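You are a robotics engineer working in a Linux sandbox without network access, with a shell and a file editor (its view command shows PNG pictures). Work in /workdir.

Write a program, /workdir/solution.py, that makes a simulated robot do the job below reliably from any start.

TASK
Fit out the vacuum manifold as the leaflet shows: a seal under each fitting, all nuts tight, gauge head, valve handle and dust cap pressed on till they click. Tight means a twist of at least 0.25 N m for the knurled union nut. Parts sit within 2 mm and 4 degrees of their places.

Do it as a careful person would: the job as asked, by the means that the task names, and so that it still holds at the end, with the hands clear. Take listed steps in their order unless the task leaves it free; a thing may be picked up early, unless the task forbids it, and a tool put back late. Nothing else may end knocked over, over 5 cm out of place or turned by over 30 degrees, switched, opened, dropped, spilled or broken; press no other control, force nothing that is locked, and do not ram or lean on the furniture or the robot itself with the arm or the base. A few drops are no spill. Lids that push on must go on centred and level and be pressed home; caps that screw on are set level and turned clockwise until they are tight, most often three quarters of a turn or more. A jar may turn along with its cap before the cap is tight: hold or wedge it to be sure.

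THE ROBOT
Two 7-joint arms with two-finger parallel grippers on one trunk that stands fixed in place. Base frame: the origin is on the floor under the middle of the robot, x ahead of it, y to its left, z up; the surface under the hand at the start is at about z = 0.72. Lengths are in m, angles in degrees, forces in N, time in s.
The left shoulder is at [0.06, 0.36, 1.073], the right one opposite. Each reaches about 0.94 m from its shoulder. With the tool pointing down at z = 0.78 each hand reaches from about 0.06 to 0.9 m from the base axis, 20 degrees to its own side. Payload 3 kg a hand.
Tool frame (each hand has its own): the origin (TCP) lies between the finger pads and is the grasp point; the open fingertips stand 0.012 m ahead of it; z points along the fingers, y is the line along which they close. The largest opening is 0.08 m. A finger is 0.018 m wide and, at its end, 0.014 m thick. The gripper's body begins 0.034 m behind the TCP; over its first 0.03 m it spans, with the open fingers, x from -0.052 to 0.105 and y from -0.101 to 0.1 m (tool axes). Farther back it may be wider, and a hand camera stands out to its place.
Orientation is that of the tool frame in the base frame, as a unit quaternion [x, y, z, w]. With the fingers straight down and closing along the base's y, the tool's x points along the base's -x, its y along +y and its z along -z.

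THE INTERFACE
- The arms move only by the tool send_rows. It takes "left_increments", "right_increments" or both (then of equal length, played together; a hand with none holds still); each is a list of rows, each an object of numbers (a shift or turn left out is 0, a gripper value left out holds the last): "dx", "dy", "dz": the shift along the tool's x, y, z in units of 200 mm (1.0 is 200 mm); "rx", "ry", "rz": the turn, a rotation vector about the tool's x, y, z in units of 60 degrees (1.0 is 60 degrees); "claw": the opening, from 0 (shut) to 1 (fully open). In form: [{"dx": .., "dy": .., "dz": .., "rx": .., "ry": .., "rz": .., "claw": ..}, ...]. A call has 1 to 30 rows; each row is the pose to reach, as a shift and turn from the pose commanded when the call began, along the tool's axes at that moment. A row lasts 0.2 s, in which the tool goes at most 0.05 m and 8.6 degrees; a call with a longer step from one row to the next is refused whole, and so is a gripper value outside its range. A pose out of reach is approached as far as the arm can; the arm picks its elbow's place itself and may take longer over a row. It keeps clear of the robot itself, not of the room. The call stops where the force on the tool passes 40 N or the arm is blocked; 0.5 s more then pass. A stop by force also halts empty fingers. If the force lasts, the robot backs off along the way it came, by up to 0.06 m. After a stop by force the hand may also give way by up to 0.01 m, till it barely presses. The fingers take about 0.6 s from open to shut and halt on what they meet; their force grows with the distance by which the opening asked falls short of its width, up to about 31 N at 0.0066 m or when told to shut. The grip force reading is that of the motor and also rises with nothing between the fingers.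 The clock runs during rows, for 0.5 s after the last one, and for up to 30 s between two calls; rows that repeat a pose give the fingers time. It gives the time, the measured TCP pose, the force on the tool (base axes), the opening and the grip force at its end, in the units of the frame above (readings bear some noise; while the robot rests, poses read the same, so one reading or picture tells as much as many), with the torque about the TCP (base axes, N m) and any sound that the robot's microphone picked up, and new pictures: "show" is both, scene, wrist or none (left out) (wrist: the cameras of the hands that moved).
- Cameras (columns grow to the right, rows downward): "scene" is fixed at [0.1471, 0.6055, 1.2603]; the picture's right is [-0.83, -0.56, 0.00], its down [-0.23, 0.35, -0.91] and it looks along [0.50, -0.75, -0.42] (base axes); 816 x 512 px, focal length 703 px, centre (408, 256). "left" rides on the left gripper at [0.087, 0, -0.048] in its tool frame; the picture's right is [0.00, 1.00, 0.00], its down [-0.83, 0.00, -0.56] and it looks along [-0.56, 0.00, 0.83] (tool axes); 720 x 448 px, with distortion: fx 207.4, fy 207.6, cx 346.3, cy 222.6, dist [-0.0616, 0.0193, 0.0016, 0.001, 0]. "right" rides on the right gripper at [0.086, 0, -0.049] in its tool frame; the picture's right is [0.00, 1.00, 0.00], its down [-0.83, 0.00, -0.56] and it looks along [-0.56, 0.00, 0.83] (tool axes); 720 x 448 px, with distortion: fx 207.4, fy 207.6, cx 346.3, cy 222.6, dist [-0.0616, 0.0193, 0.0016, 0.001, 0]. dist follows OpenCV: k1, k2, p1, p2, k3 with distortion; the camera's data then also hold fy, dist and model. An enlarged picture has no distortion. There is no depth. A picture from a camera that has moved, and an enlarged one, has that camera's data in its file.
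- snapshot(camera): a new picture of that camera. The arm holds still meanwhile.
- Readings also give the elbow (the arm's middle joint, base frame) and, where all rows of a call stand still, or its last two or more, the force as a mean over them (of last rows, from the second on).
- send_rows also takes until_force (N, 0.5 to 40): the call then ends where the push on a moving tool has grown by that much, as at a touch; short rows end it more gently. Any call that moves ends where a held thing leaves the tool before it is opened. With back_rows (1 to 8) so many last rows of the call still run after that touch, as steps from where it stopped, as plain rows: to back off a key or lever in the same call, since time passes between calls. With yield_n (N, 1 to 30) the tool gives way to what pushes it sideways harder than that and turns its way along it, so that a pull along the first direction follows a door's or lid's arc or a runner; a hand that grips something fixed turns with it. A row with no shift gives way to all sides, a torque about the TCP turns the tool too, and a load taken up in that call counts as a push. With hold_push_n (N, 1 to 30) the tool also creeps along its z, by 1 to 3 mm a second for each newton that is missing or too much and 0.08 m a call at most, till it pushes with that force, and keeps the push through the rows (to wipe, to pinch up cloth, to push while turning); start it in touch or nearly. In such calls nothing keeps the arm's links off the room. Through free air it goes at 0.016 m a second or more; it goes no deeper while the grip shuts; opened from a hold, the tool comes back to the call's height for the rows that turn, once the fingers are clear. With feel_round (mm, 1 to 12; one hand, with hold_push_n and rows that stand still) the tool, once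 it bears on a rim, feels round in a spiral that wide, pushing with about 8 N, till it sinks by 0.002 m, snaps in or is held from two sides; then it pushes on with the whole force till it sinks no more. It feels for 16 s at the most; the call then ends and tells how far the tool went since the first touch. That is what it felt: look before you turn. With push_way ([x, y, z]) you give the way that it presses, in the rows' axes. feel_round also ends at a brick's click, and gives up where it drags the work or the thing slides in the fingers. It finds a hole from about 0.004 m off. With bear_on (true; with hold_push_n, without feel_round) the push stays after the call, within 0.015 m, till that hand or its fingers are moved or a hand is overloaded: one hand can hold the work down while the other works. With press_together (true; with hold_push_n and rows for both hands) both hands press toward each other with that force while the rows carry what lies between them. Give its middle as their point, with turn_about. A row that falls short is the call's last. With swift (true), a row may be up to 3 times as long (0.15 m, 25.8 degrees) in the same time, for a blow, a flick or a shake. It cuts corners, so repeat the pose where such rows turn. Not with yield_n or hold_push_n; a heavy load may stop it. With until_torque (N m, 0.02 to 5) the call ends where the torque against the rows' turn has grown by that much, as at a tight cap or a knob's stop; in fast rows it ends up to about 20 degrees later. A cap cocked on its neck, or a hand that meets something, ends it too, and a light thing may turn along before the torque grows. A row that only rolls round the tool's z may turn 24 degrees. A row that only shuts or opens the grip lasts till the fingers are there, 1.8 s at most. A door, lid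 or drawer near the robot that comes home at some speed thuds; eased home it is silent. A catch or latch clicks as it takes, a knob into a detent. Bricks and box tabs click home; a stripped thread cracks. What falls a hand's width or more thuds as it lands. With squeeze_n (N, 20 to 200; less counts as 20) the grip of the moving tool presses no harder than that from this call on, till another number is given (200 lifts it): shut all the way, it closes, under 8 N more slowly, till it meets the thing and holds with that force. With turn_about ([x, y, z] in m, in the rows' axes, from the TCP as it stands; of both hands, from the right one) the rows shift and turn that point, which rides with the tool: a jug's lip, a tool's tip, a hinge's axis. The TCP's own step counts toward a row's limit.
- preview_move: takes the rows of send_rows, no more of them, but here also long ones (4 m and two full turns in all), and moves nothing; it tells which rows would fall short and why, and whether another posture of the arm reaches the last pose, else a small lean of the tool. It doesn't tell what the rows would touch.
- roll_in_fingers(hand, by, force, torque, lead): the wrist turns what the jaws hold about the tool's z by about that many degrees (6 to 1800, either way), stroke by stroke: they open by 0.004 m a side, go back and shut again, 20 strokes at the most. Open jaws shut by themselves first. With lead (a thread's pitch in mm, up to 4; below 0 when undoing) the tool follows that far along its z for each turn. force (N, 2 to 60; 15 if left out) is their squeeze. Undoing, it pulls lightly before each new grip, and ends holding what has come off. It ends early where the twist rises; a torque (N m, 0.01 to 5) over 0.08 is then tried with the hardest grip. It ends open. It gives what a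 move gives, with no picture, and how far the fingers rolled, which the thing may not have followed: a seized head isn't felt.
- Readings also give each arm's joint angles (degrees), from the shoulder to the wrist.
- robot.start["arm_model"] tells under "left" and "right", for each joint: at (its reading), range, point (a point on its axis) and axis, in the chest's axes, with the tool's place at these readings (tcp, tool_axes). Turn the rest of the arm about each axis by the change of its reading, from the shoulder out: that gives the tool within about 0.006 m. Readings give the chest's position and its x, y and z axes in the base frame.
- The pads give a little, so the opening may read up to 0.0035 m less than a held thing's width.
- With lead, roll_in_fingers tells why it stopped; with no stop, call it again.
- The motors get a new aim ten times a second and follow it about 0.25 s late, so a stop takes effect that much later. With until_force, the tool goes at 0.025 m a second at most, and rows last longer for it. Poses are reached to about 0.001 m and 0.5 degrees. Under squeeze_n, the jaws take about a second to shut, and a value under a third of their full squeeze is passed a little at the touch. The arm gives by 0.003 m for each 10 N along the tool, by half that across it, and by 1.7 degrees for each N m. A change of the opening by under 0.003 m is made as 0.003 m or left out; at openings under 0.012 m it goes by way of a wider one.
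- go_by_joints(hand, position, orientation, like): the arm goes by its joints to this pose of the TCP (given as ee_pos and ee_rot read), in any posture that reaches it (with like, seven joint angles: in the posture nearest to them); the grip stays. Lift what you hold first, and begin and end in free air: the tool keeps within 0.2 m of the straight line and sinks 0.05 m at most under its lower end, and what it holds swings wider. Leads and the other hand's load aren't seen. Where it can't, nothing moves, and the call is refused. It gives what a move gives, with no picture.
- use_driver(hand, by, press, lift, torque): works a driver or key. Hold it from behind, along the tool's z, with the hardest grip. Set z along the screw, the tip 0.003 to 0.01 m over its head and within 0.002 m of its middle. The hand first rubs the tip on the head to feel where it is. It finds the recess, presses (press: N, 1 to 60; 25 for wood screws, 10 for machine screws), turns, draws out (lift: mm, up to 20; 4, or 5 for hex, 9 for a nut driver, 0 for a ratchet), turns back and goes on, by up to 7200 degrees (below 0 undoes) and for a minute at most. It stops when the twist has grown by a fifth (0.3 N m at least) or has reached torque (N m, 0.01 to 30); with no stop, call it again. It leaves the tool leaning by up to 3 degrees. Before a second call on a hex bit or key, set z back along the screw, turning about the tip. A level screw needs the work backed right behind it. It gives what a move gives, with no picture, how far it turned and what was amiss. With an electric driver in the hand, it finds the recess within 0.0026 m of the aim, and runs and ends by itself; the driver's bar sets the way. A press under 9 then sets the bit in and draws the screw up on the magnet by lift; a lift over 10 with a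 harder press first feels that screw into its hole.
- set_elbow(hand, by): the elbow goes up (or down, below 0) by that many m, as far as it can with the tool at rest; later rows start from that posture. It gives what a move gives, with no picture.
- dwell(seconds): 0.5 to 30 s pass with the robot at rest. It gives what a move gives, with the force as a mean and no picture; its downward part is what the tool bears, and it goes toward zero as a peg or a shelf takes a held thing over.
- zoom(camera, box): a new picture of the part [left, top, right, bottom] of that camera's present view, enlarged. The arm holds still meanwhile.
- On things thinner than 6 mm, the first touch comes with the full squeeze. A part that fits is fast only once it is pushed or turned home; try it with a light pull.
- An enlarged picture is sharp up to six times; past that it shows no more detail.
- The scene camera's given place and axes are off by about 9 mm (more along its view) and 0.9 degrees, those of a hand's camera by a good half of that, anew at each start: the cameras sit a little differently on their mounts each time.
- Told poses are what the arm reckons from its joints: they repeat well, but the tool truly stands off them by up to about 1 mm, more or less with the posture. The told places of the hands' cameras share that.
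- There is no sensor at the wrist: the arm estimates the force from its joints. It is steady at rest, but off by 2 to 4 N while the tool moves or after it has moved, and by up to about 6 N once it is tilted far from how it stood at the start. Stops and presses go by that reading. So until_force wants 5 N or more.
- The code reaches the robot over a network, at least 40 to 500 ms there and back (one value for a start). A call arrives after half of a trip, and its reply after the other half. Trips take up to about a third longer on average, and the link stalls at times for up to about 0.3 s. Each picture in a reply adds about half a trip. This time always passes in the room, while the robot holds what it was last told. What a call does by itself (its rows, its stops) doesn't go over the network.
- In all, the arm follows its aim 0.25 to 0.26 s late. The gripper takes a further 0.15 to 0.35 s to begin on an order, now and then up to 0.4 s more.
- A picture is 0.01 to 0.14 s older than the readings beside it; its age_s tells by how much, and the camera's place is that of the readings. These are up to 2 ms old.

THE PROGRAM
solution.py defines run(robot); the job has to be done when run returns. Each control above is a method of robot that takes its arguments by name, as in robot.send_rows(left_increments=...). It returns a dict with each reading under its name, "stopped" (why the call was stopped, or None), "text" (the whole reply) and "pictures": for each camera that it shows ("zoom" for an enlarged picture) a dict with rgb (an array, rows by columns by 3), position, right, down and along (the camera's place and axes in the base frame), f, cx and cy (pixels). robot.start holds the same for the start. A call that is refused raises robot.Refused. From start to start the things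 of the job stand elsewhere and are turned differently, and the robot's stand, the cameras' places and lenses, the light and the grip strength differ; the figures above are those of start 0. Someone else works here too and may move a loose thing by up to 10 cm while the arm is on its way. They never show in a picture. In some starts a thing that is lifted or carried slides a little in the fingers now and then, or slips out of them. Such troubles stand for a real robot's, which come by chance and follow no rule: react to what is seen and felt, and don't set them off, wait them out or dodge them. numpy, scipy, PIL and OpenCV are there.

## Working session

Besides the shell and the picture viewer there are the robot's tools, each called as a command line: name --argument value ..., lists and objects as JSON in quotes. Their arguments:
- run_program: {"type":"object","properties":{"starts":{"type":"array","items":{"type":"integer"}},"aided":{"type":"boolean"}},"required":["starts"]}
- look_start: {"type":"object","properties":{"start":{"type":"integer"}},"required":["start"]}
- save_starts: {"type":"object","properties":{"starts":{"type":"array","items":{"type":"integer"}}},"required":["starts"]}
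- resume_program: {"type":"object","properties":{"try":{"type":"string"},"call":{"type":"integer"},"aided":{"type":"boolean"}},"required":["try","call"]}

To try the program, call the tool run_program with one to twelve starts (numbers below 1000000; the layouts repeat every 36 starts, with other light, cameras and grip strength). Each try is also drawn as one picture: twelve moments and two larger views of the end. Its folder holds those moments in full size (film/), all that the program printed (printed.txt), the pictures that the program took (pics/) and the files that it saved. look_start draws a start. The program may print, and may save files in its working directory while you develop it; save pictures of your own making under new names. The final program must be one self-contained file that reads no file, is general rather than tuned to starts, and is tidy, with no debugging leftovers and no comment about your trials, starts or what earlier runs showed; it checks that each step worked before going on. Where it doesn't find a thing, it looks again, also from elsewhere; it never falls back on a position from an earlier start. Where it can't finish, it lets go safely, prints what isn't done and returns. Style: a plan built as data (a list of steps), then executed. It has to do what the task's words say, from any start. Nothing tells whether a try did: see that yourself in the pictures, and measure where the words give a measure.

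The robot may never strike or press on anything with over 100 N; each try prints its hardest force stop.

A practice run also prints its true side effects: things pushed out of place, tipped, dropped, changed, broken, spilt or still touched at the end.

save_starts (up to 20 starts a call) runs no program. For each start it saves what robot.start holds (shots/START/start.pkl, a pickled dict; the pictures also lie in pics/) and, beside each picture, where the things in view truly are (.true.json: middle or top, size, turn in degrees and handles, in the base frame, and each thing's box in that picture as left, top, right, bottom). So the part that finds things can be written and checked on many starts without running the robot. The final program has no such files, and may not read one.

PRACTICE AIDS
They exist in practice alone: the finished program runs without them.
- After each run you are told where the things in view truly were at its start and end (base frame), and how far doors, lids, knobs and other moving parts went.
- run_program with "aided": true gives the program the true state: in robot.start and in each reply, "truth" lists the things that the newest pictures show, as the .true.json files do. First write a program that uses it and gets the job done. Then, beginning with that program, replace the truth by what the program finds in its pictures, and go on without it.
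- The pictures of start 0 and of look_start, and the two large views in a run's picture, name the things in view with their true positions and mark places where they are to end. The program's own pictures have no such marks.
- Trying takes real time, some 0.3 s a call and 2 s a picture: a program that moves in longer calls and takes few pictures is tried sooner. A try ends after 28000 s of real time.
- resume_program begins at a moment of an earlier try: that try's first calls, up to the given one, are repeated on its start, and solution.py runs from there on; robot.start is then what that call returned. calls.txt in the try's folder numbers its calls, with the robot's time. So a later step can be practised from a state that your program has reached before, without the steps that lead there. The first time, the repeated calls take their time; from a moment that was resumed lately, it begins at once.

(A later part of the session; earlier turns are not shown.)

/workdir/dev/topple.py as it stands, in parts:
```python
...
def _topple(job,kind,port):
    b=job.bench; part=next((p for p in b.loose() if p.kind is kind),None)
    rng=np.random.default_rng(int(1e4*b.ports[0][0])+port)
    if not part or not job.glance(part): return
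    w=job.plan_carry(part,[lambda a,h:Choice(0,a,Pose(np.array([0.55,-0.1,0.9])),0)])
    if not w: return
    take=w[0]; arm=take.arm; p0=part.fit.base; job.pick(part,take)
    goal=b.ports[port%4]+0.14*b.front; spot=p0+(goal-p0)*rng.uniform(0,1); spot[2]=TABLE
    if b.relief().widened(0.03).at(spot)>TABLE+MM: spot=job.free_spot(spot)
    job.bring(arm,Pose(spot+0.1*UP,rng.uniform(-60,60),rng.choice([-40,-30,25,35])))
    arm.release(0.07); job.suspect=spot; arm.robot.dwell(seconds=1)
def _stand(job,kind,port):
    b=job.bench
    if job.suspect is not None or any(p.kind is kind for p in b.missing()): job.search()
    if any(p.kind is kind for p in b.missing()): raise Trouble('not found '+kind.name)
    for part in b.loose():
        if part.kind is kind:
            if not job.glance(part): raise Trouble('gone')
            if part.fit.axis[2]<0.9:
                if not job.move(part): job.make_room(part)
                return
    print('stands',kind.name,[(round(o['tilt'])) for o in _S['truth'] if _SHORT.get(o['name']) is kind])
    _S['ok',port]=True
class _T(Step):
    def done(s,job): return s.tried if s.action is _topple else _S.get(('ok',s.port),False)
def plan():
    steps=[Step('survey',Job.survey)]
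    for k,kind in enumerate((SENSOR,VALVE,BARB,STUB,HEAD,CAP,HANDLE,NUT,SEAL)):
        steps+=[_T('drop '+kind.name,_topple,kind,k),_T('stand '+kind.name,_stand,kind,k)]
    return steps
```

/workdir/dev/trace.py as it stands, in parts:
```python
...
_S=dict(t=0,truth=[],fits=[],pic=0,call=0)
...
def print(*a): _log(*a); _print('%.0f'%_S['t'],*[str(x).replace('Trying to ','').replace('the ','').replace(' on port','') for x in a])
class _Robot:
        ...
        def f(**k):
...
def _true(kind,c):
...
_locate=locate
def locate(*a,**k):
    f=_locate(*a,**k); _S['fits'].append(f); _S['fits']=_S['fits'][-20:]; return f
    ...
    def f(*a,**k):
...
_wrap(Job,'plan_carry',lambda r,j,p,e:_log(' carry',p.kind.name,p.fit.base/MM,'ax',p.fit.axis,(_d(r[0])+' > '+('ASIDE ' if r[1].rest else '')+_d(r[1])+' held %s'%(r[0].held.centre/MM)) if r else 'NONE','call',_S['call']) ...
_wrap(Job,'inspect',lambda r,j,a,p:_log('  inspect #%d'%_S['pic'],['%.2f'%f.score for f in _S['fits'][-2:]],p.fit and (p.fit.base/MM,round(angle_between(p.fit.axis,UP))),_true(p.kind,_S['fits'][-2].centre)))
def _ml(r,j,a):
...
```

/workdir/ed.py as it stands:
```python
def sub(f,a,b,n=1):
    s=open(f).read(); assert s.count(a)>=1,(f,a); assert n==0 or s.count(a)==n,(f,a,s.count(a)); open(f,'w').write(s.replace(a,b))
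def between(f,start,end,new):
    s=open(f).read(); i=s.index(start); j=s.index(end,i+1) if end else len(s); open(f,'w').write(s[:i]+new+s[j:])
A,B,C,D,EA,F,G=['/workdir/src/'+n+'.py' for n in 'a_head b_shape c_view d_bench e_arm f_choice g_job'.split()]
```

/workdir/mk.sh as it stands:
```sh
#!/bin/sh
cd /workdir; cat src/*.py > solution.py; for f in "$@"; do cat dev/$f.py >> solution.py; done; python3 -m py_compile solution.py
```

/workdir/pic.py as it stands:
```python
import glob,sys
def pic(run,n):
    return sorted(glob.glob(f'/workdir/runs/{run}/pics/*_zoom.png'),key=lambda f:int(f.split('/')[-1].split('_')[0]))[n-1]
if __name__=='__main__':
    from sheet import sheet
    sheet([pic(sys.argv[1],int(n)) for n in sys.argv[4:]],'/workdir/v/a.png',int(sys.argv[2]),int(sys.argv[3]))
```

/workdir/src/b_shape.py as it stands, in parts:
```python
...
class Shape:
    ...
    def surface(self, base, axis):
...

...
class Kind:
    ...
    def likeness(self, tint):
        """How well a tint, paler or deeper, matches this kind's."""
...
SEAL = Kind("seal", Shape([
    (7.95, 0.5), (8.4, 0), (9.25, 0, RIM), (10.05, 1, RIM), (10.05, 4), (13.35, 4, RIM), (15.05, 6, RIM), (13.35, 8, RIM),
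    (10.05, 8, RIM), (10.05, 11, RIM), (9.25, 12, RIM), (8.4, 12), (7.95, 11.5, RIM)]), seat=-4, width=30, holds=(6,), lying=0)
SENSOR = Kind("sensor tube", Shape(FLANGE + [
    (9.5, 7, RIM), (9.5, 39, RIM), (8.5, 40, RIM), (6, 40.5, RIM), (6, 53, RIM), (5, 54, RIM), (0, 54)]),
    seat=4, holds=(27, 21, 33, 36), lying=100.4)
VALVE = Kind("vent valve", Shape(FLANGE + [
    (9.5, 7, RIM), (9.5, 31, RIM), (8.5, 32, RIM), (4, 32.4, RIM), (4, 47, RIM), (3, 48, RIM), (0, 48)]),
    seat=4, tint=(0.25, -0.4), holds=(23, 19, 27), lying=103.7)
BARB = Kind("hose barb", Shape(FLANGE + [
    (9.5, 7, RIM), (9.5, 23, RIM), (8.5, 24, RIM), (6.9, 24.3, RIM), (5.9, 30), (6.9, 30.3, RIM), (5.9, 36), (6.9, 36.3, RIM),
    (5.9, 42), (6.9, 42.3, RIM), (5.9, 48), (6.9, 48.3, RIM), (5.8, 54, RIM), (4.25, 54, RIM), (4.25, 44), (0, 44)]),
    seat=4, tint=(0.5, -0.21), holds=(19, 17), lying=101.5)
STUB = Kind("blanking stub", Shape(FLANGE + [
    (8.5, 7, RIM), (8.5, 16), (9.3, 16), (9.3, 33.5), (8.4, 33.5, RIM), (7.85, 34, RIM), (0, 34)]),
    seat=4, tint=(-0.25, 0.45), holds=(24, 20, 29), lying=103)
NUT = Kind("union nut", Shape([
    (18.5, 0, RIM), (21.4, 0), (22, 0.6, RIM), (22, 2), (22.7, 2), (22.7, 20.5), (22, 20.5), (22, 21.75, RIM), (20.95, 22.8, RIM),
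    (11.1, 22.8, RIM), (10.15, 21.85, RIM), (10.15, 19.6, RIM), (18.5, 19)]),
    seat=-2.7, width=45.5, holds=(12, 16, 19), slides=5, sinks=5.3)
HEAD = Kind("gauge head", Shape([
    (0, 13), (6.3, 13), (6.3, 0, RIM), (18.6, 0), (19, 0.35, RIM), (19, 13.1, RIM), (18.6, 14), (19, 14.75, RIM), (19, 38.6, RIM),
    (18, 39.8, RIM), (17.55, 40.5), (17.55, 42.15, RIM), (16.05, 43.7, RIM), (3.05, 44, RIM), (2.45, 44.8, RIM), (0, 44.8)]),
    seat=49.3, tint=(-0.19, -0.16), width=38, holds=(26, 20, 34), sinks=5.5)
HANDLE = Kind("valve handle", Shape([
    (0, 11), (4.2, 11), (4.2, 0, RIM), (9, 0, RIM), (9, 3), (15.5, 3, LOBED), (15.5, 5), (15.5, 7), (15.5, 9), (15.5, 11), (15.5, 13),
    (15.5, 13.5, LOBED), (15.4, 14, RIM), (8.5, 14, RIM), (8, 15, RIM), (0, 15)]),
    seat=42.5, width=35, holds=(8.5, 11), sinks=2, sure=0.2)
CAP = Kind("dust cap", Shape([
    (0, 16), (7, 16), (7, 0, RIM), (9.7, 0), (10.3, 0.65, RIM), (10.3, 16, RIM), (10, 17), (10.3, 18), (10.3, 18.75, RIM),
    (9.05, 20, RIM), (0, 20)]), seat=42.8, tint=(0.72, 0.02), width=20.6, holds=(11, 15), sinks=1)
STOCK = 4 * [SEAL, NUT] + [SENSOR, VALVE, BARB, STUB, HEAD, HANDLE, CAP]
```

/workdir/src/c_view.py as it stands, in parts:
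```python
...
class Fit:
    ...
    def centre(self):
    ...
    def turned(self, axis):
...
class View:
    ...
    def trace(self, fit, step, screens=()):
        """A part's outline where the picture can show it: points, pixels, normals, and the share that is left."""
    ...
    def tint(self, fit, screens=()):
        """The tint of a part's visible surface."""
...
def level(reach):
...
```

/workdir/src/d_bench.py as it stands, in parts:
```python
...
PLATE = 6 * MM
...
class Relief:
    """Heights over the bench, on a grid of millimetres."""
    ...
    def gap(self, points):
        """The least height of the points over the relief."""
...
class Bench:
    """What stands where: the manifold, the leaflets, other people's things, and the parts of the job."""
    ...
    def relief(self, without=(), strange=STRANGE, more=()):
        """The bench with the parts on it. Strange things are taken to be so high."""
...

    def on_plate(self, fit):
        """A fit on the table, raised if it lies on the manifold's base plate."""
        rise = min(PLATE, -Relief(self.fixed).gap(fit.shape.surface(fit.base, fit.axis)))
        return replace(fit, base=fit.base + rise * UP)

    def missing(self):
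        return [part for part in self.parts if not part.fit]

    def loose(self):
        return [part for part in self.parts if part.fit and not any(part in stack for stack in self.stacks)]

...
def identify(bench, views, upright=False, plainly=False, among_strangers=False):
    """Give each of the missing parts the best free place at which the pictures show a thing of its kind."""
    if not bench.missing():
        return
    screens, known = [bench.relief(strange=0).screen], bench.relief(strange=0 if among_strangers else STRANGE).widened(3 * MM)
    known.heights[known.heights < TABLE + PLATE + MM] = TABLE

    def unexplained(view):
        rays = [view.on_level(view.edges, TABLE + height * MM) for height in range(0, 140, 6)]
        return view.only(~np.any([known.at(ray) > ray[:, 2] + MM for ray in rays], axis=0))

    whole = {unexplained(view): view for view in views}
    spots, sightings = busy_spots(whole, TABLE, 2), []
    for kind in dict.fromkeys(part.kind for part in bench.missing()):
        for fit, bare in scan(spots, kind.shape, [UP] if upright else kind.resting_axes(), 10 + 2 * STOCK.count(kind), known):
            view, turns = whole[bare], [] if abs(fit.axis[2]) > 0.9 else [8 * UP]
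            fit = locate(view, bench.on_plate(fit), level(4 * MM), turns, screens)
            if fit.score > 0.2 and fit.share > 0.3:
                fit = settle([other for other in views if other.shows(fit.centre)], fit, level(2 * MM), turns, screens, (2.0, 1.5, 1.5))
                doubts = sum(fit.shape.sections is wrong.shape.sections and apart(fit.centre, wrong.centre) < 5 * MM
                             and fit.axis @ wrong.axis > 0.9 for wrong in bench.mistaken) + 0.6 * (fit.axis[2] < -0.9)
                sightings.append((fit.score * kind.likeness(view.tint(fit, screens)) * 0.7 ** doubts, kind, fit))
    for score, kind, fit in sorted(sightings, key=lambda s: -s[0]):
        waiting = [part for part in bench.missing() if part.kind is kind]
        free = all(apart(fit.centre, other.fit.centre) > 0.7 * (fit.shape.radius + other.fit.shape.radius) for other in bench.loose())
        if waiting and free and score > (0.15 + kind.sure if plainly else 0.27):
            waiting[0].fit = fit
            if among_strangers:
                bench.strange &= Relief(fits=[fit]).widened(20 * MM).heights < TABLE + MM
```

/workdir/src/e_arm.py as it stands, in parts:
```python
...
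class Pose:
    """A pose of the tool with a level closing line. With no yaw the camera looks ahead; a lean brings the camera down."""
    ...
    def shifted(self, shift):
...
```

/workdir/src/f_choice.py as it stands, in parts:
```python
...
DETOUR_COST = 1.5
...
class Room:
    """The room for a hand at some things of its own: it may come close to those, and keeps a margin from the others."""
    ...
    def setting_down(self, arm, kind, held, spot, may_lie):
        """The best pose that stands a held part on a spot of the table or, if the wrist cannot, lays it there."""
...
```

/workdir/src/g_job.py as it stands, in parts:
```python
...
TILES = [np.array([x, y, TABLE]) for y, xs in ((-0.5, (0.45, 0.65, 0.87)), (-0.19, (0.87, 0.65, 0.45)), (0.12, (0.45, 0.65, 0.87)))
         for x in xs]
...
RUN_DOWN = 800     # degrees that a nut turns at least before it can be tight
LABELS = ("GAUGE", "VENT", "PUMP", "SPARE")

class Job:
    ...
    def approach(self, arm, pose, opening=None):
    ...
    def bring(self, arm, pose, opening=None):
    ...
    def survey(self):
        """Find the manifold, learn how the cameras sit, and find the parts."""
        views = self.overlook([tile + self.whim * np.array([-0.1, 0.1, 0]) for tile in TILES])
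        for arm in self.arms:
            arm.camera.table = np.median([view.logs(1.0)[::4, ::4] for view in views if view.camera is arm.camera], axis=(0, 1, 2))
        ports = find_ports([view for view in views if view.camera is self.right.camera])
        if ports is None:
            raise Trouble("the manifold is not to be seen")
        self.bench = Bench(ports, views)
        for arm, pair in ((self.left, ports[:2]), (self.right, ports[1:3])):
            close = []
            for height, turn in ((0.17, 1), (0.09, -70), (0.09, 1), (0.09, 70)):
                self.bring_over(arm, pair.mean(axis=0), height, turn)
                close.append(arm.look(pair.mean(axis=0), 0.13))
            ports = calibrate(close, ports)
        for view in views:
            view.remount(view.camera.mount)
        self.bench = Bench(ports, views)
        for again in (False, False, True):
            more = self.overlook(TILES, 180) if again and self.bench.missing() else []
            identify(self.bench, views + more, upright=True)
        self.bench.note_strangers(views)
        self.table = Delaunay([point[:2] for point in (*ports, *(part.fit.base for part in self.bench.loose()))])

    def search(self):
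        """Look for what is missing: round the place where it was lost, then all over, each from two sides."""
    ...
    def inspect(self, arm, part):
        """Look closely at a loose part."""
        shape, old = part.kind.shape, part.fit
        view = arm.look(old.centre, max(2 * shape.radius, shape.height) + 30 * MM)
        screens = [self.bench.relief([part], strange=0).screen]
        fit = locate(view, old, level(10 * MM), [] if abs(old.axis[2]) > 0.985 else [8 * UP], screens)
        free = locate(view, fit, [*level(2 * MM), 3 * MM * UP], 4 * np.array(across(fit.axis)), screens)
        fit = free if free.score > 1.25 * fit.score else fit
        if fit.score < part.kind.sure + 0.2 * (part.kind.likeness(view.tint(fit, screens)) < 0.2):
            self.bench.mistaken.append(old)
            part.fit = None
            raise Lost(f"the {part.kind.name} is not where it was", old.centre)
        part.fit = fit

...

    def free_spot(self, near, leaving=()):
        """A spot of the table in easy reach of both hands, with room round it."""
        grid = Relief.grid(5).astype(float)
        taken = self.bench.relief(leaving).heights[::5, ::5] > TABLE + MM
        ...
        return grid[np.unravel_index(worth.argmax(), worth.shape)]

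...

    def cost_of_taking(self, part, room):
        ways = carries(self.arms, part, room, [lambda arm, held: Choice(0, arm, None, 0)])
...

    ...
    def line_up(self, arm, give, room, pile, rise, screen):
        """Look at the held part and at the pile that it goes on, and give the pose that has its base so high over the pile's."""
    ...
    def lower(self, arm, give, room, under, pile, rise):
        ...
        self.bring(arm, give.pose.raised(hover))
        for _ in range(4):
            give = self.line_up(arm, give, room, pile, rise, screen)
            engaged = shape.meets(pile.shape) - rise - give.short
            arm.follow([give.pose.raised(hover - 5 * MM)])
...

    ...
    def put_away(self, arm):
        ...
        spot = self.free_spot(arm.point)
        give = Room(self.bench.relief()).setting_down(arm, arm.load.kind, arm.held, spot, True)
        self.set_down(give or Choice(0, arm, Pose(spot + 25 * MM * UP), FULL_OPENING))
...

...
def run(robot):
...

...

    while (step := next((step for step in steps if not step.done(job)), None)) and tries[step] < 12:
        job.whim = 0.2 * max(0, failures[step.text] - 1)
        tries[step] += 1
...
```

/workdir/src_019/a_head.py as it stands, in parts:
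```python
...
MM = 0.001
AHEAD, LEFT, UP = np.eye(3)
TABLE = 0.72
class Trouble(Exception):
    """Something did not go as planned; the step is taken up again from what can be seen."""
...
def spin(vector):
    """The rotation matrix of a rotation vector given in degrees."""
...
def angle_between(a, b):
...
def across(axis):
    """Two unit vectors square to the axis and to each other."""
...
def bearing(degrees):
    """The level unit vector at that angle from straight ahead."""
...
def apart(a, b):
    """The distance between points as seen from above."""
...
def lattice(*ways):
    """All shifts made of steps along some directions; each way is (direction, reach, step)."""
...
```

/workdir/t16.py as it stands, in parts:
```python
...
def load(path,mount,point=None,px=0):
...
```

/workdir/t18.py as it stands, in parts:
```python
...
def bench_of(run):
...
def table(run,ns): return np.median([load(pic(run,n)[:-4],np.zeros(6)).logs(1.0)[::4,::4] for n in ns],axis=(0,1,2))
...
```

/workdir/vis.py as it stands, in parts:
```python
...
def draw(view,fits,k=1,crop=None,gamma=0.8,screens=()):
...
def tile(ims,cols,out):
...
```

```bash
cd /workdir; cat > e1.py <<'E'
from ed import *
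sub(D,'if plainly else 0.27)','if plainly else 0.22)')
sub(G,'''        fit = locate(view, old, level(10 * MM), [] if abs(old.axis[2]) > 0.985 else [8 * UP], screens)
        free = locate(view, fit, [*level(2 * MM), 3 * MM * UP], 4 * np.array(across(fit.axis)), screens)
        fit = free if free.score > 1.25 * fit.score else fit
''','''        turns = [] if abs(old.axis[2]) > 0.985 else [10 * UP]
        fit = locate(view, old, level(10 * MM), turns, screens)
        if part.kind.lying == 90:
            fit = unless(fit, locate(view, old.turned(-old.axis), level(10 * MM), turns, screens))
        fit = unless(fit, locate(view, fit, [*level(2 * MM), 3 * MM * UP], 4 * np.array(across(fit.axis)), screens))
''')
sub(C,'''def locate(''','''def unless(fit, rival):
    """A fit, unless its rival is clearly better."""
    return rival if rival.score > 1.2 * fit.score else fit


def locate(''')
between(G,'    def free_spot','    def cost_of_taking','''    def free_spot(self, near, roomy=False, leaving=()):
        """A spot of the table in easy reach of both hands, with room round it; a roomy one has room for a hand that leans low."""
        grid = Relief.grid(5).astype(float)
        taken = self.bench.relief(leaving).heights[::5, ::5] > TABLE + MM
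        room = cv2.distanceTransform((~taken).astype(np.uint8), cv2.DIST_L2, 5) * 5 * MM
        strain = sum(np.maximum(np.abs(apart(grid, arm.shoulder) - 0.58) - 0.17, 0) for arm in self.arms)
        cramp = np.maximum(0.14 + 0.1 * roomy - (grid - self.bench.ports[0]) @ self.bench.front, 0)
        worth = np.minimum(room, 0.08 + 0.05 * roomy) - (strain + cramp) / (1 + 3 * roomy) - (self.table.find_simplex(grid[..., :2]) < 0)
        worth -= 0.05 * apart(grid, near + self.whim * bearing(1000 * self.whim))
        return grid[np.unravel_index(worth.argmax(), worth.shape)]

    def aside(self, part):
        """An ending that puts a part down on a free spot. It is the dearer the more often that was done."""
        fallen = part.fit.axis[2] < 0.7
        spot, room = self.free_spot(part.fit.base, fallen, [part]), Room(self.bench.relief([part]), whim=self.whim)

        def ending(arm, held):
            give = room.setting_down(arm, part.kind, held, spot, fallen)
            return give and replace(give, cost=give.cost + 2 * DETOUR_COST * part.detours)
        return ending

''')
sub(G,'''for point in (*ports, *(part.fit.base''','''for point in (*TILES, *(part.fit.base''')
sub(G,'''        give = Room(self.bench.relief()).setting_down(''','''        give = Room(self.bench.relief(), whim=self.whim).setting_down(''')
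sub(G,'''        for _ in range(4):
            give = self.line_up(arm, give, room, pile, rise, screen)
''','''        for nudge in NUDGES:
            give = self.line_up(arm, give, room, pile, rise, screen)
            give.pose = give.pose.shifted(spin(give.pose.yaw * UP) @ nudge)
''')
sub(G,'LABELS = ','NUDGES = 1.2 * MM * np.array([0 * UP, 0 * UP, LEFT, -LEFT, AHEAD, -AHEAD])  # of the aim, while a part does not go on\nLABELS = ')
sub(G,'job.whim = 0.2 * max(0, failures[step.text] - 1)','job.whim = 0.2 * max(0, failures[step.text] - 1, tries[step] - 4)')
sub('dev/trace.py',"['%.2f'%f.score for f in _S['fits'][-2:]]","['%.2f'%f.score for f in _S['fits'][-2-(p.kind.lying==90):]]")
sub('dev/trace.py',"_true(p.kind,_S['fits'][-2].centre)","_true(p.kind,(p.fit or _S['fits'][-1]).centre)")
E
python3 e1.py; cat > t25.py <<'E'
from t18 import *
import re
for run in sys.argv[1:]:
    j,ms=bench_of(run); out=[]; L=open(f'runs/{run}/trace.txt').read().split('\n')
    for k,l in enumerate(L):
        m=re.search(r'inspect #(\d+) .*array\(\[(.*?)\]\)',l)
        if m:
            c=next(x for x in L[k::-1] if ' carry ' in x); kind=next(q for q in STOCK if q.name in c)
            if kind.lying!=90: continue
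            v=load(pic(run,int(m[1]))[:-4],ms[bool(re.search(r'\] l y',c))]); f=Fit(kind.shape,np.array([float(x) for x in m[2].split(',')])*MM,UP)
            out.append('%s %.2f/%.2f'%(kind.name.split()[-1],locate(v,f,level(10*MM)).score,locate(v,f.turned(-UP),level(10*MM)).score))
    print(run,out)
E
python3 t25.py 019_start12 019_start18 019_start22 019_start25 019_start31 019_start20
```

```text
019_start12 ['nut 0.59/0.26', 'nut 0.56/0.25', 'nut 0.49/0.22', 'nut 0.55/0.28', 'head 0.71/0.21', 'handle 0.47/0.19', 'cap 0.57/0.26']
019_start18 ['nut 0.46/0.24', 'nut 0.44/0.26', 'nut 0.53/0.21', 'nut 0.48/0.21', 'head 0.55/0.14', 'handle 0.33/0.15', 'cap 0.57/0.34']
019_start22 ['nut 0.62/0.22', 'nut 0.58/0.21', 'nut 0.47/0.23', 'nut 0.50/0.21', 'head 0.66/0.15', 'handle 0.31/0.17', 'cap 0.61/0.32']
019_start25 ['nut 0.46/0.23', 'nut 0.39/0.22', 'nut 0.48/0.24', 'nut 0.49/0.21', 'head 0.59/0.17', 'handle 0.34/0.14', 'cap 0.55/0.19']
019_start31 ['head 0.63/0.20', 'nut 0.63/0.23', 'nut 0.54/0.23', 'nut 0.55/0.23', 'nut 0.48/0.24', 'head 0.71/0.14', 'handle 0.32/0.14', 'cap 0.46/0.34', 'cap 0.58/0.23']
019_start20 ['handle 0.38/0.16', 'nut 0.54/0.23', 'nut 0.54/0.27', 'nut 0.50/0.27', 'nut 0.58/0.28', 'head 0.69/0.22', 'handle 0.44/0.19', 'cap 0.71/0.31', 'cap 0.60/0.30']
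```

```bash
cd /workdir; cat > t21.py <<'E'
from t18 import *
Bench.note_lines=lambda s,v:None
ims=[]
for run,kind,ns,side in (('020_start26',VALVE,(30,31),0),('020_start27',VALVE,(28,29),0),('019_start21',SENSOR,(44,49,50),1),('020_start19',BARB,(33,44),0)):
    j,ms=bench_of(run); b=j.bench; tb=table(run,range(1,7) if side==0 else range(7,10))
    part=next(p for p in b.parts if p.kind is kind)
    if '27' in run: next(p for p in b.parts if p.kind is CAP).fit.base[:2]=.595,-.095
    for n in ns:
        v=load(pic(run,n)[:-4],ms[side]); v.camera.table=tb; part.fit=None; t=time.time()
        identify(b,[v]); f=part.fit
        print(run,n,f and (f.centre,f.axis,round(f.score,2),round(kind.likeness(v.tint(f)),2),np.round(v.tint(f),2)),'%.1fs'%(time.time()-t))
        if f: ims.append(draw(v,[f],2,(300,300)))
tile(ims,5,'v/a.png')
E
python3 t21.py
```

```text
020_start26 30 (array([ 0.6661, -0.1086,  0.7369]), array([-0.9715, -0.0052, -0.2368]), 0.38, 0.89, array([ 0.15, -0.06])) 2.5s
020_start26 31 (array([ 0.6665, -0.1179,  0.7355]), array([ 0.9352, -0.2632, -0.2368]), 0.47, 0.92, array([ 0.16, -0.31])) 2.4s
020_start27 28 (array([ 0.5364, -0.1131,  0.7309]), array([ 0.4065,  0.8824, -0.2368]), 0.52, 0.88, array([ 0.16, -0.34])) 2.3s
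020_start27 29 (array([ 0.535 , -0.1133,  0.7309]), array([ 0.3937,  0.8882, -0.2368]), 0.54, 0.98, array([ 0.2 , -0.35])) 2.3s
019_start21 44 (array([0.4967, 0.1256, 0.7315]), array([-0.9756,  0.1252, -0.1805]), 0.37, 0.87, array([0.06, 0.01])) 2.8s
019_start21 49 (array([0.5099, 0.1314, 0.7315]), array([-0.978 ,  0.1048, -0.1805]), 0.59, 0.76, array([0.03, 0.01])) 2.1s
019_start21 50 (array([0.51  , 0.1313, 0.7315]), array([-0.9769,  0.1144, -0.1805]), 0.6, 0.89, array([0.04, 0.03])) 3.1s
020_start19 33 (array([ 0.5285, -0.2926,  0.7311]), array([ 0.4692, -0.8603, -0.1994]), 0.6, 0.98, array([ 0.46, -0.22])) 4.3s
020_start19 44 (array([ 0.5846, -0.1239,  0.7311]), array([-0.9799, -0.0082, -0.1994]), 0.57, 0.98, array([ 0.44, -0.21])) 3.6s
```

View /workdir/v/a.png

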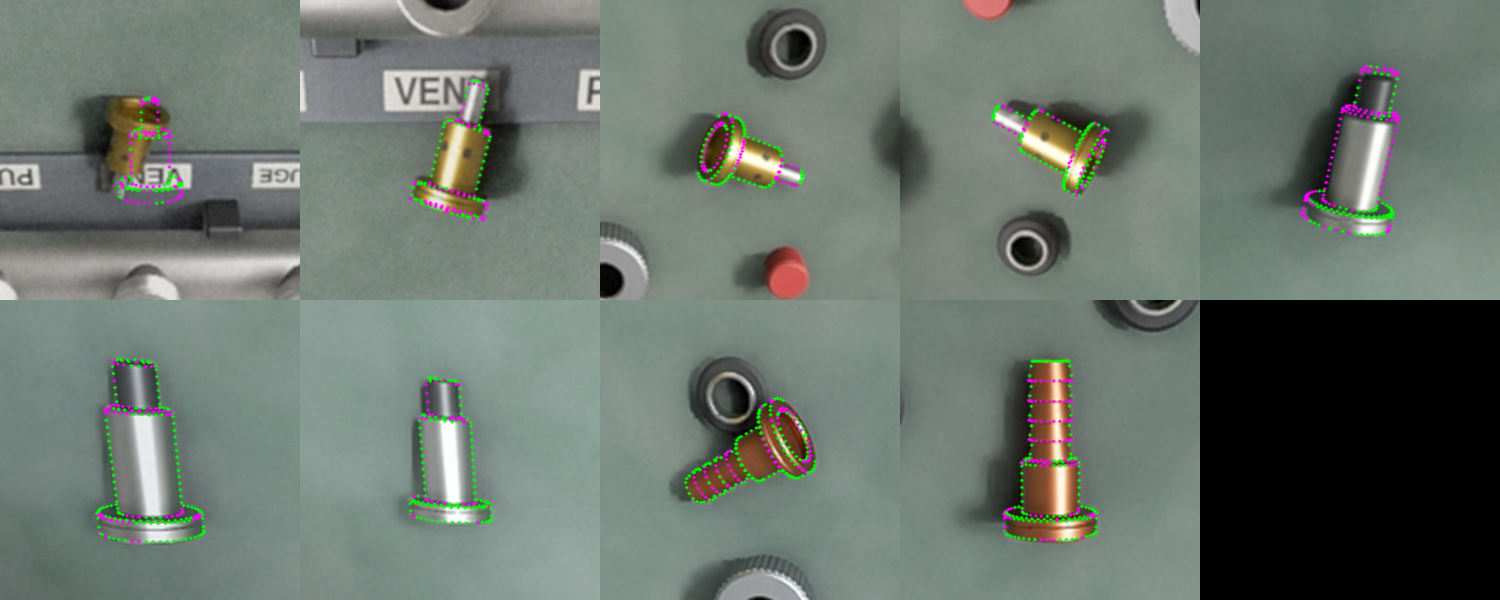

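```bash
cd /workdir; cat > e1.py <<'E'
from ed import *
between(D,'    def on_plate','    def missing','''    def on_plate(self, fit):
        """A fit on the table, raised and tipped as it would rest if it lies on the manifold's base plate."""
        floor = Relief(np.minimum(self.fixed, TABLE + PLATE))
        if floor.gap(fit.shape.surface(fit.base, fit.axis)) > -MM:
            return fit
        tipped = [fit.turned(spin(turn) @ fit.axis) for turn in lattice((AHEAD, 15, 3), (LEFT, 15, 3))]
        rests = [replace(one, base=one.base - floor.gap(one.shape.surface(one.base, one.axis)) * UP) for one in tipped]
        return min(rests, key=lambda rest: rest.centre[2] + 0.02 * MM * angle_between(rest.axis, fit.axis))

''')
sub(G,'''[*level(2 * MM), 3 * MM * UP], 4 * np.array(across(fit.axis)), screens))''','''[*level(2 * MM), 3 * MM * UP], 5 * np.array(across(fit.axis)), screens))''')
sub('dev/topple.py','''    job.bring(arm,Pose(spot+0.1*UP,rng.uniform(-60,60),rng.choice([-40,-30,25,35])))
''','''    lean=rng.choice([-35,-25,20,30]) if kind not in (NUT,SEAL,HANDLE) else 0
    job.approach(arm,Pose(spot+0.1*UP,rng.uniform(-60,60),lean)); spot[:2]=arm.point[:2]
''')
sub('dev/topple.py','''    b=job.bench
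    if job.suspect''','''    b=job.bench; _S['n',port]=_S.get(('n',port),0)+1
    if _S['n',port]>7 or _S.get(('nf',port),0)>1: print('GIVE UP',kind.name); _S['ok',port]=True; return
    if job.suspect''')
sub('dev/topple.py',"raise Trouble('not found '+kind.name)","_S['nf',port]=_S.get(('nf',port),0)+1; raise Trouble('not found '+kind.name)")
sub('dev/topple.py',"(SENSOR,VALVE,BARB,STUB,HEAD,CAP,HANDLE,NUT,SEAL)","(SENSOR,VALVE,BARB,STUB,HEAD,CAP,HANDLE)")
E
python3 e1.py; python3 t21.py | head -2; ./mk.sh trace topple
```

```text
020_start26 30 (array([ 0.6686, -0.1218,  0.7355]), array([ 0.9425, -0.3341,  0.0013]), 0.44, 1.0, array([ 0.23, -0.35])) 2.6s
020_start26 31 (array([ 0.6682, -0.1183,  0.7349]), array([ 0.9666, -0.2544, -0.031 ]), 0.56, 0.98, array([ 0.2 , -0.34])) 2.7s
```

run_program --starts '[19,26,27,28]' --aided true

```text
start 19: the program ran to its end; ended at 1165 s after 502 calls; force stops 0; side effects: none; picture: runs/021_start19/film.png
truly, at the start (base frame, m): centring seal middle [0.573, 0.058, 0.726], turned -27.0 degrees; sensor tube middle [0.75, 0.049, 0.747], turned -158.0 degrees; centring seal middle [0.571, -0.186, 0.726], turned -57.0 degrees; brass vent valve middle [0.631, -0.607, 0.744], turned 9.0 degrees; centring seal middle [0.534, -0.092, 0.726], turned 149.0 degrees; copper hose barb middle [0.632, 0.014, 0.747], turned -12.0 degrees; centring seal middle [0.505, -0.294, 0.726], turned -157.0 degrees; blue blanking stub middle [0.511, -0.426, 0.737], turned 127.0 degrees; knurled union nut middle [0.737, -0.473, 0.731], turned -75.0 degrees; knurled union nut middle [0.594, -0.286, 0.731], turned -47.0 degrees; knurled union nut middle [0.468, -0.137, 0.731], turned -107.0 degrees; knurled union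 nut middle [0.588, -0.485, 0.731], turned -154.0 degrees; green gauge head middle [0.57, -0.594, 0.742], turned 107.0 degrees; black valve handle middle [0.581, 0.126, 0.727], turned 94.0 degrees; red dust cap middle [0.8, -0.145, 0.73], turned 76.0 degrees; black grooved roller middle [0.605, 0.252, 0.74], turned -90.0 degrees
truly, at the end (base frame, m): centring seal middle [0.573, 0.058, 0.726], turned -27.0 degrees; sensor tube middle [0.81, 0.02, 0.732], turned -151.0 degrees; centring seal middle [0.571, -0.186, 0.726], turned -57.0 degrees; brass vent valve middle [0.461, 0.01, 0.744], turned -171.0 degrees; centring seal middle [0.545, -0.031, 0.726], turned 179.0 degrees; copper hose barb middle [0.469, 0.128, 0.747], turned 65.0 degrees; centring seal middle [0.505, -0.294, 0.726], turned -157.0 degrees; blue blanking stub middle [0.574, -0.35, 0.737], turned 160.0 degrees; knurled union nut middle [0.737, -0.473, 0.731], turned -75.0 degrees; knurled union nut middle [0.594, -0.286, 0.731], turned -47.0 degrees; knurled union nut middle [0.468, -0.137, 0.731], turned -107.0 degrees; knurled union nut middle [0.457, -0.223, 0.731], turned -134.0 degrees; green gauge head middle [0.583, -0.103, 0.742], turned 54.0 degrees; black valve handle middle [0.479, -0.06, 0.727], turned 32.0 degrees; red dust cap middle [0.456, -0.439, 0.73], turned 104.0 degrees; black grooved roller middle [0.605, 0.42, 0.74], turned -90.0 degrees
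126 stand sensor tube: no hand gets at sensor tube.
231 stand sensor tube: not found sensor tube.
396 stand sensor tube: no hand gets at sensor tube.
502 stand sensor tube: not found sensor tube.
502 GIVE UP sensor tube
747 stands vent valve [0]
878 stands hose barb [0]
908 stands blanking stub [0]
923 drop gauge head: right arm was stopped on its way.
924 drop gauge head: gauge head slipped out of right hand.
986 stand gauge head: right arm was stopped on its way.
1001 stands gauge head [0]
1063 stand dust cap: right arm was stopped on its way.
1083 stand dust cap: dust cap slipped out of right hand.
1118 stands dust cap [0]
1160 stands valve handle [0]
1165 The manifold is fitted out.

start 26: the program ran to its end; ended at 615 s after 281 calls; force stops 0; side effects: vm head is still touched; picture: runs/021_start26/film.png
truly, at the start (base frame, m): centring seal middle [0.497, -0.141, 0.726], turned -144.0 degrees; sensor tube middle [0.571, 0.045, 0.747], turned -90.0 degrees; centring seal middle [0.754, 0.026, 0.726], turned -175.0 degrees; brass vent valve middle [0.615, -0.096, 0.744], turned -148.0 degrees; centring seal middle [0.598, 0.147, 0.726], turned 9.0 degrees; copper hose barb middle [0.706, 0.213, 0.747], turned -9.0 degrees; centring seal middle [0.633, -0.272, 0.726], turned 164.0 degrees; blue blanking stub middle [0.553, -0.234, 0.737], turned -100.0 degrees; knurled union nut middle [0.426, -0.395, 0.731], turned -123.0 degrees; knurled union nut middle [0.711, -0.407, 0.731], turned 30.0 degrees; knurled union nut middle [0.558, -0.321, 0.731], turned -67.0 degrees; knurled union nut middle [0.789, -0.47, 0.731], turned 18.0 degrees; green gauge head middle [0.697, -0.486, 0.742], turned -104.0 degrees; black valve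 handle middle [0.735, 0.086, 0.727], turned -45.0 degrees; red dust cap middle [0.639, 0.012, 0.73], turned 160.0 degrees
truly, at the end (base frame, m): centring seal middle [0.497, -0.141, 0.726], turned -144.0 degrees; sensor tube middle [0.458, 0.075, 0.747], turned 62.0 degrees; centring seal middle [0.754, 0.026, 0.726], turned -175.0 degrees; brass vent valve middle [0.435, -0.264, 0.744], turned -168.0 degrees; centring seal middle [0.598, 0.147, 0.726], turned 9.0 degrees; copper hose barb middle [0.706, 0.213, 0.747], turned -9.0 degrees; centring seal middle [0.633, -0.272, 0.726], turned 164.0 degrees; blue blanking stub middle [0.506, -0.202, 0.737], turned -131.0 degrees; knurled union nut middle [0.426, -0.395, 0.731], turned -123.0 degrees; knurled union nut middle [0.711, -0.407, 0.731], turned 30.0 degrees; knurled union nut middle [0.558, -0.321, 0.731], turned -67.0 degrees; knurled union nut middle [0.789, -0.47, 0.731], turned 18.0 degrees; green gauge head middle [0.523, -0.028, 0.924], turned -83.0 degrees; black valve handle middle [0.735, 0.086, 0.727], turned -45.0 degrees; red dust cap middle [0.54, -0.034, 0.73], turned 174.0 degrees; black grooved roller middle [0.605, 0.302, 0.74], turned -90.0 degrees
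231 stand sensor tube: sensor tube is not where it was.
418 stands sensor tube [0]
488 stands vent valve [0]
500 stands hose barb [0]
533 stands blanking stub [0]
595 stand gauge head: left arm falls short.
596 stand gauge head: left arm falls short.
598 stand gauge head: left arm falls short.
600 stand gauge head: left arm falls short.
602 stand gauge head: left arm falls short.
604 stand gauge head: left arm falls short.
605 stand gauge head: left arm falls short.
606 stand gauge head: left arm falls short.
608 stand gauge head: left arm falls short.
610 stand gauge head: left arm falls short.
611 stand gauge head: left arm falls short.
612 stand gauge head: left arm falls short.
613 take hands clear: left arm falls short.
614 take hands clear: left arm falls short.
614 Not done: stand gauge head; drop dust cap; stand dust cap; drop valve handle; stand valve handle.

start 27: the program ran to its end; ended at 1275 s after 506 calls; force stops 0; side effects: none; picture: runs/021_start27/film.png
truly, at the start (base frame, m): centring seal middle [0.707, 0.04, 0.726], turned -123.0 degrees; sensor tube middle [0.819, 0.146, 0.747], turned -42.0 degrees; centring seal middle [0.485, -0.102, 0.726], turned 153.0 degrees; brass vent valve middle [0.516, -0.447, 0.744], turned 4.0 degrees; centring seal middle [0.544, 0.205, 0.726], turned 165.0 degrees; copper hose barb middle [0.58, 0.012, 0.747], turned -84.0 degrees; centring seal middle [0.507, -0.227, 0.726], turned -94.0 degrees; blue blanking stub middle [0.575, -0.263, 0.737], turned -137.0 degrees; knurled union nut middle [0.593, -0.188, 0.731], turned -143.0 degrees; knurled union nut middle [0.521, -0.02, 0.731], turned -82.0 degrees; knurled union nut middle [0.746, -0.425, 0.731], turned 166.0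 degrees; knurled union nut middle [0.63, -0.443, 0.731], turned -162.0 degrees; green gauge head middle [0.653, -0.368, 0.742], turned 26.0 degrees; black valve handle middle [0.655, 0.109, 0.727], turned 100.0 degrees; red dust cap middle [0.554, -0.112, 0.73], turned -57.0 degrees; black grooved roller middle [0.555, 0.302, 0.74], turned -90.0 degrees
truly, at the end (base frame, m): centring seal middle [0.707, 0.04, 0.726], turned -123.0 degrees; sensor tube middle [0.503, 0.085, 0.747], turned -17.0 degrees; centring seal middle [0.485, -0.102, 0.726], turned 153.0 degrees; brass vent valve middle [0.452, -0.359, 0.744], turned 41.0 degrees; centring seal middle [0.544, 0.205, 0.726], turned 165.0 degrees; copper hose barb middle [0.592, -0.188, 0.752], turned -95.0 degrees; centring seal middle [0.507, -0.227, 0.726], turned -94.0 degrees; blue blanking stub middle [0.459, -0.501, 0.737], turned -163.0 degrees; knurled union nut middle [0.594, -0.188, 0.731], turned -143.0 degrees; knurled union nut middle [0.521, -0.02, 0.731], turned -82.0 degrees; knurled union nut middle [0.746, -0.425, 0.731], turned 166.0 degrees; knurled union nut middle [0.63, -0.443, 0.731], turned -162.0 degrees; green gauge head middle [0.436, -0.172, 0.742], turned -5.0 degrees; black valve handle middle [0.653, 0.104, 0.727], turned 55.0 degrees; red dust cap middle [0.595, -0.149, 0.73], turned -177.0 degrees; black grooved roller middle [0.555, 0.47, 0.74], turned -90.0 degrees
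113 stands sensor tube [0]
226 stands vent valve [0]
366 stand hose barb: not found hose barb.
489 stand hose barb: not found hose barb.
489 GIVE UP hose barb
718 stand blanking stub: blanking stub lies otherwise than it seemed.
745 stands blanking stub [0]
909 stands gauge head [0]
1078 stands dust cap [180]
1270 stands valve handle [0]
1275 The manifold is fitted out.

start 28: the program ran to its end; ended at 1055 s after 501 calls; force stops 0; side effects: vm seal1 is still touched; picture: runs/021_start28/film.png
truly, at the start (base frame, m): centring seal middle [0.797, 0.173, 0.726], turned 86.0 degrees; sensor tube middle [0.663, 0.115, 0.747], turned 122.0 degrees; centring seal middle [0.424, 0.1, 0.726], turned -158.0 degrees; brass vent valve middle [0.58, -0.403, 0.744], turned -161.0 degrees; centring seal middle [0.539, -0.018, 0.726], turned 119.0 degrees; copper hose barb middle [0.601, 0.082, 0.747], turned -142.0 degrees; centring seal middle [0.588, 0.179, 0.726], turned 124.0 degrees; blue blanking stub middle [0.526, -0.308, 0.737], turned -128.0 degrees; knurled union nut middle [0.47, -0.15, 0.731], turned 173.0 degrees; knurled union nut middle [0.549, -0.145, 0.731], turned 85.0 degrees; knurled union nut middle [0.702, -0.53, 0.731], turned 34.0 degrees; knurled union nut middle [0.726, -0.397, 0.731], turned 153.0 degrees; green gauge head middle [0.739, -0.313, 0.742], turned 60.0 degrees; black valve handle middle [0.521, 0.054, 0.727], turned 126.0 degrees; red dust cap middle [0.59, -0.086, 0.73], turned -92.0 degrees; black grooved roller middle [0.555, 0.302, 0.74], turned -90.0 degrees
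truly, at the end (base frame, m): centring seal middle [0.797, 0.173, 0.726], turned 86.0 degrees; sensor tube middle [0.45, -0.245, 0.747], turned 160.0 degrees; centring seal middle [0.447, 0.107, 0.895], turned -179.0 degrees; brass vent valve middle [0.585, -0.23, 0.744], turned -166.0 degrees; centring seal middle [0.539, -0.018, 0.726], turned 119.0 degrees; copper hose barb middle [0.444, -0.034, 0.747], turned 147.0 degrees; centring seal middle [0.588, 0.179, 0.726], turned 124.0 degrees; blue blanking stub middle [0.448, -0.382, 0.737], turned 163.0 degrees; knurled union nut middle [0.47, -0.15, 0.731], turned 173.0 degrees; knurled union nut middle [0.549, -0.145, 0.731], turned 85.0 degrees; knurled union nut middle [0.702, -0.53, 0.731], turned 34.0 degrees; knurled union nut middle [0.726, -0.397, 0.731], turned 153.0 degrees; green gauge head middle [0.575, 0.096, 0.742], turned 55.0 degrees; black valve handle middle [0.521, 0.054, 0.727], turned 126.0 degrees; red dust cap middle [0.427, 0.037, 0.73], turned -21.0 degrees; black grooved roller middle [0.555, 0.302, 0.74], turned -90.0 degrees
193 stand sensor tube: sensor tube is not where it was.
316 stand sensor tube: not found sensor tube.
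534 stands sensor tube [0]
566 stands vent valve [0]
651 stands hose barb [0]
733 stands blanking stub [0]
788 stands gauge head [0]
879 stand dust cap: dust cap lies otherwise than it seemed.
1045 stand dust cap: right arm falls short.
1047 stand dust cap: right arm falls short.
1048 stand dust cap: right arm falls short.
1050 stand dust cap: right arm falls short.
1051 stand dust cap: right arm falls short.
1052 stand dust cap: right arm falls short.
1054 take hands clear: right arm falls short.
1055 take hands clear: right arm falls short.
1055 Not done: stand dust cap; drop valve handle; stand valve handle.
```

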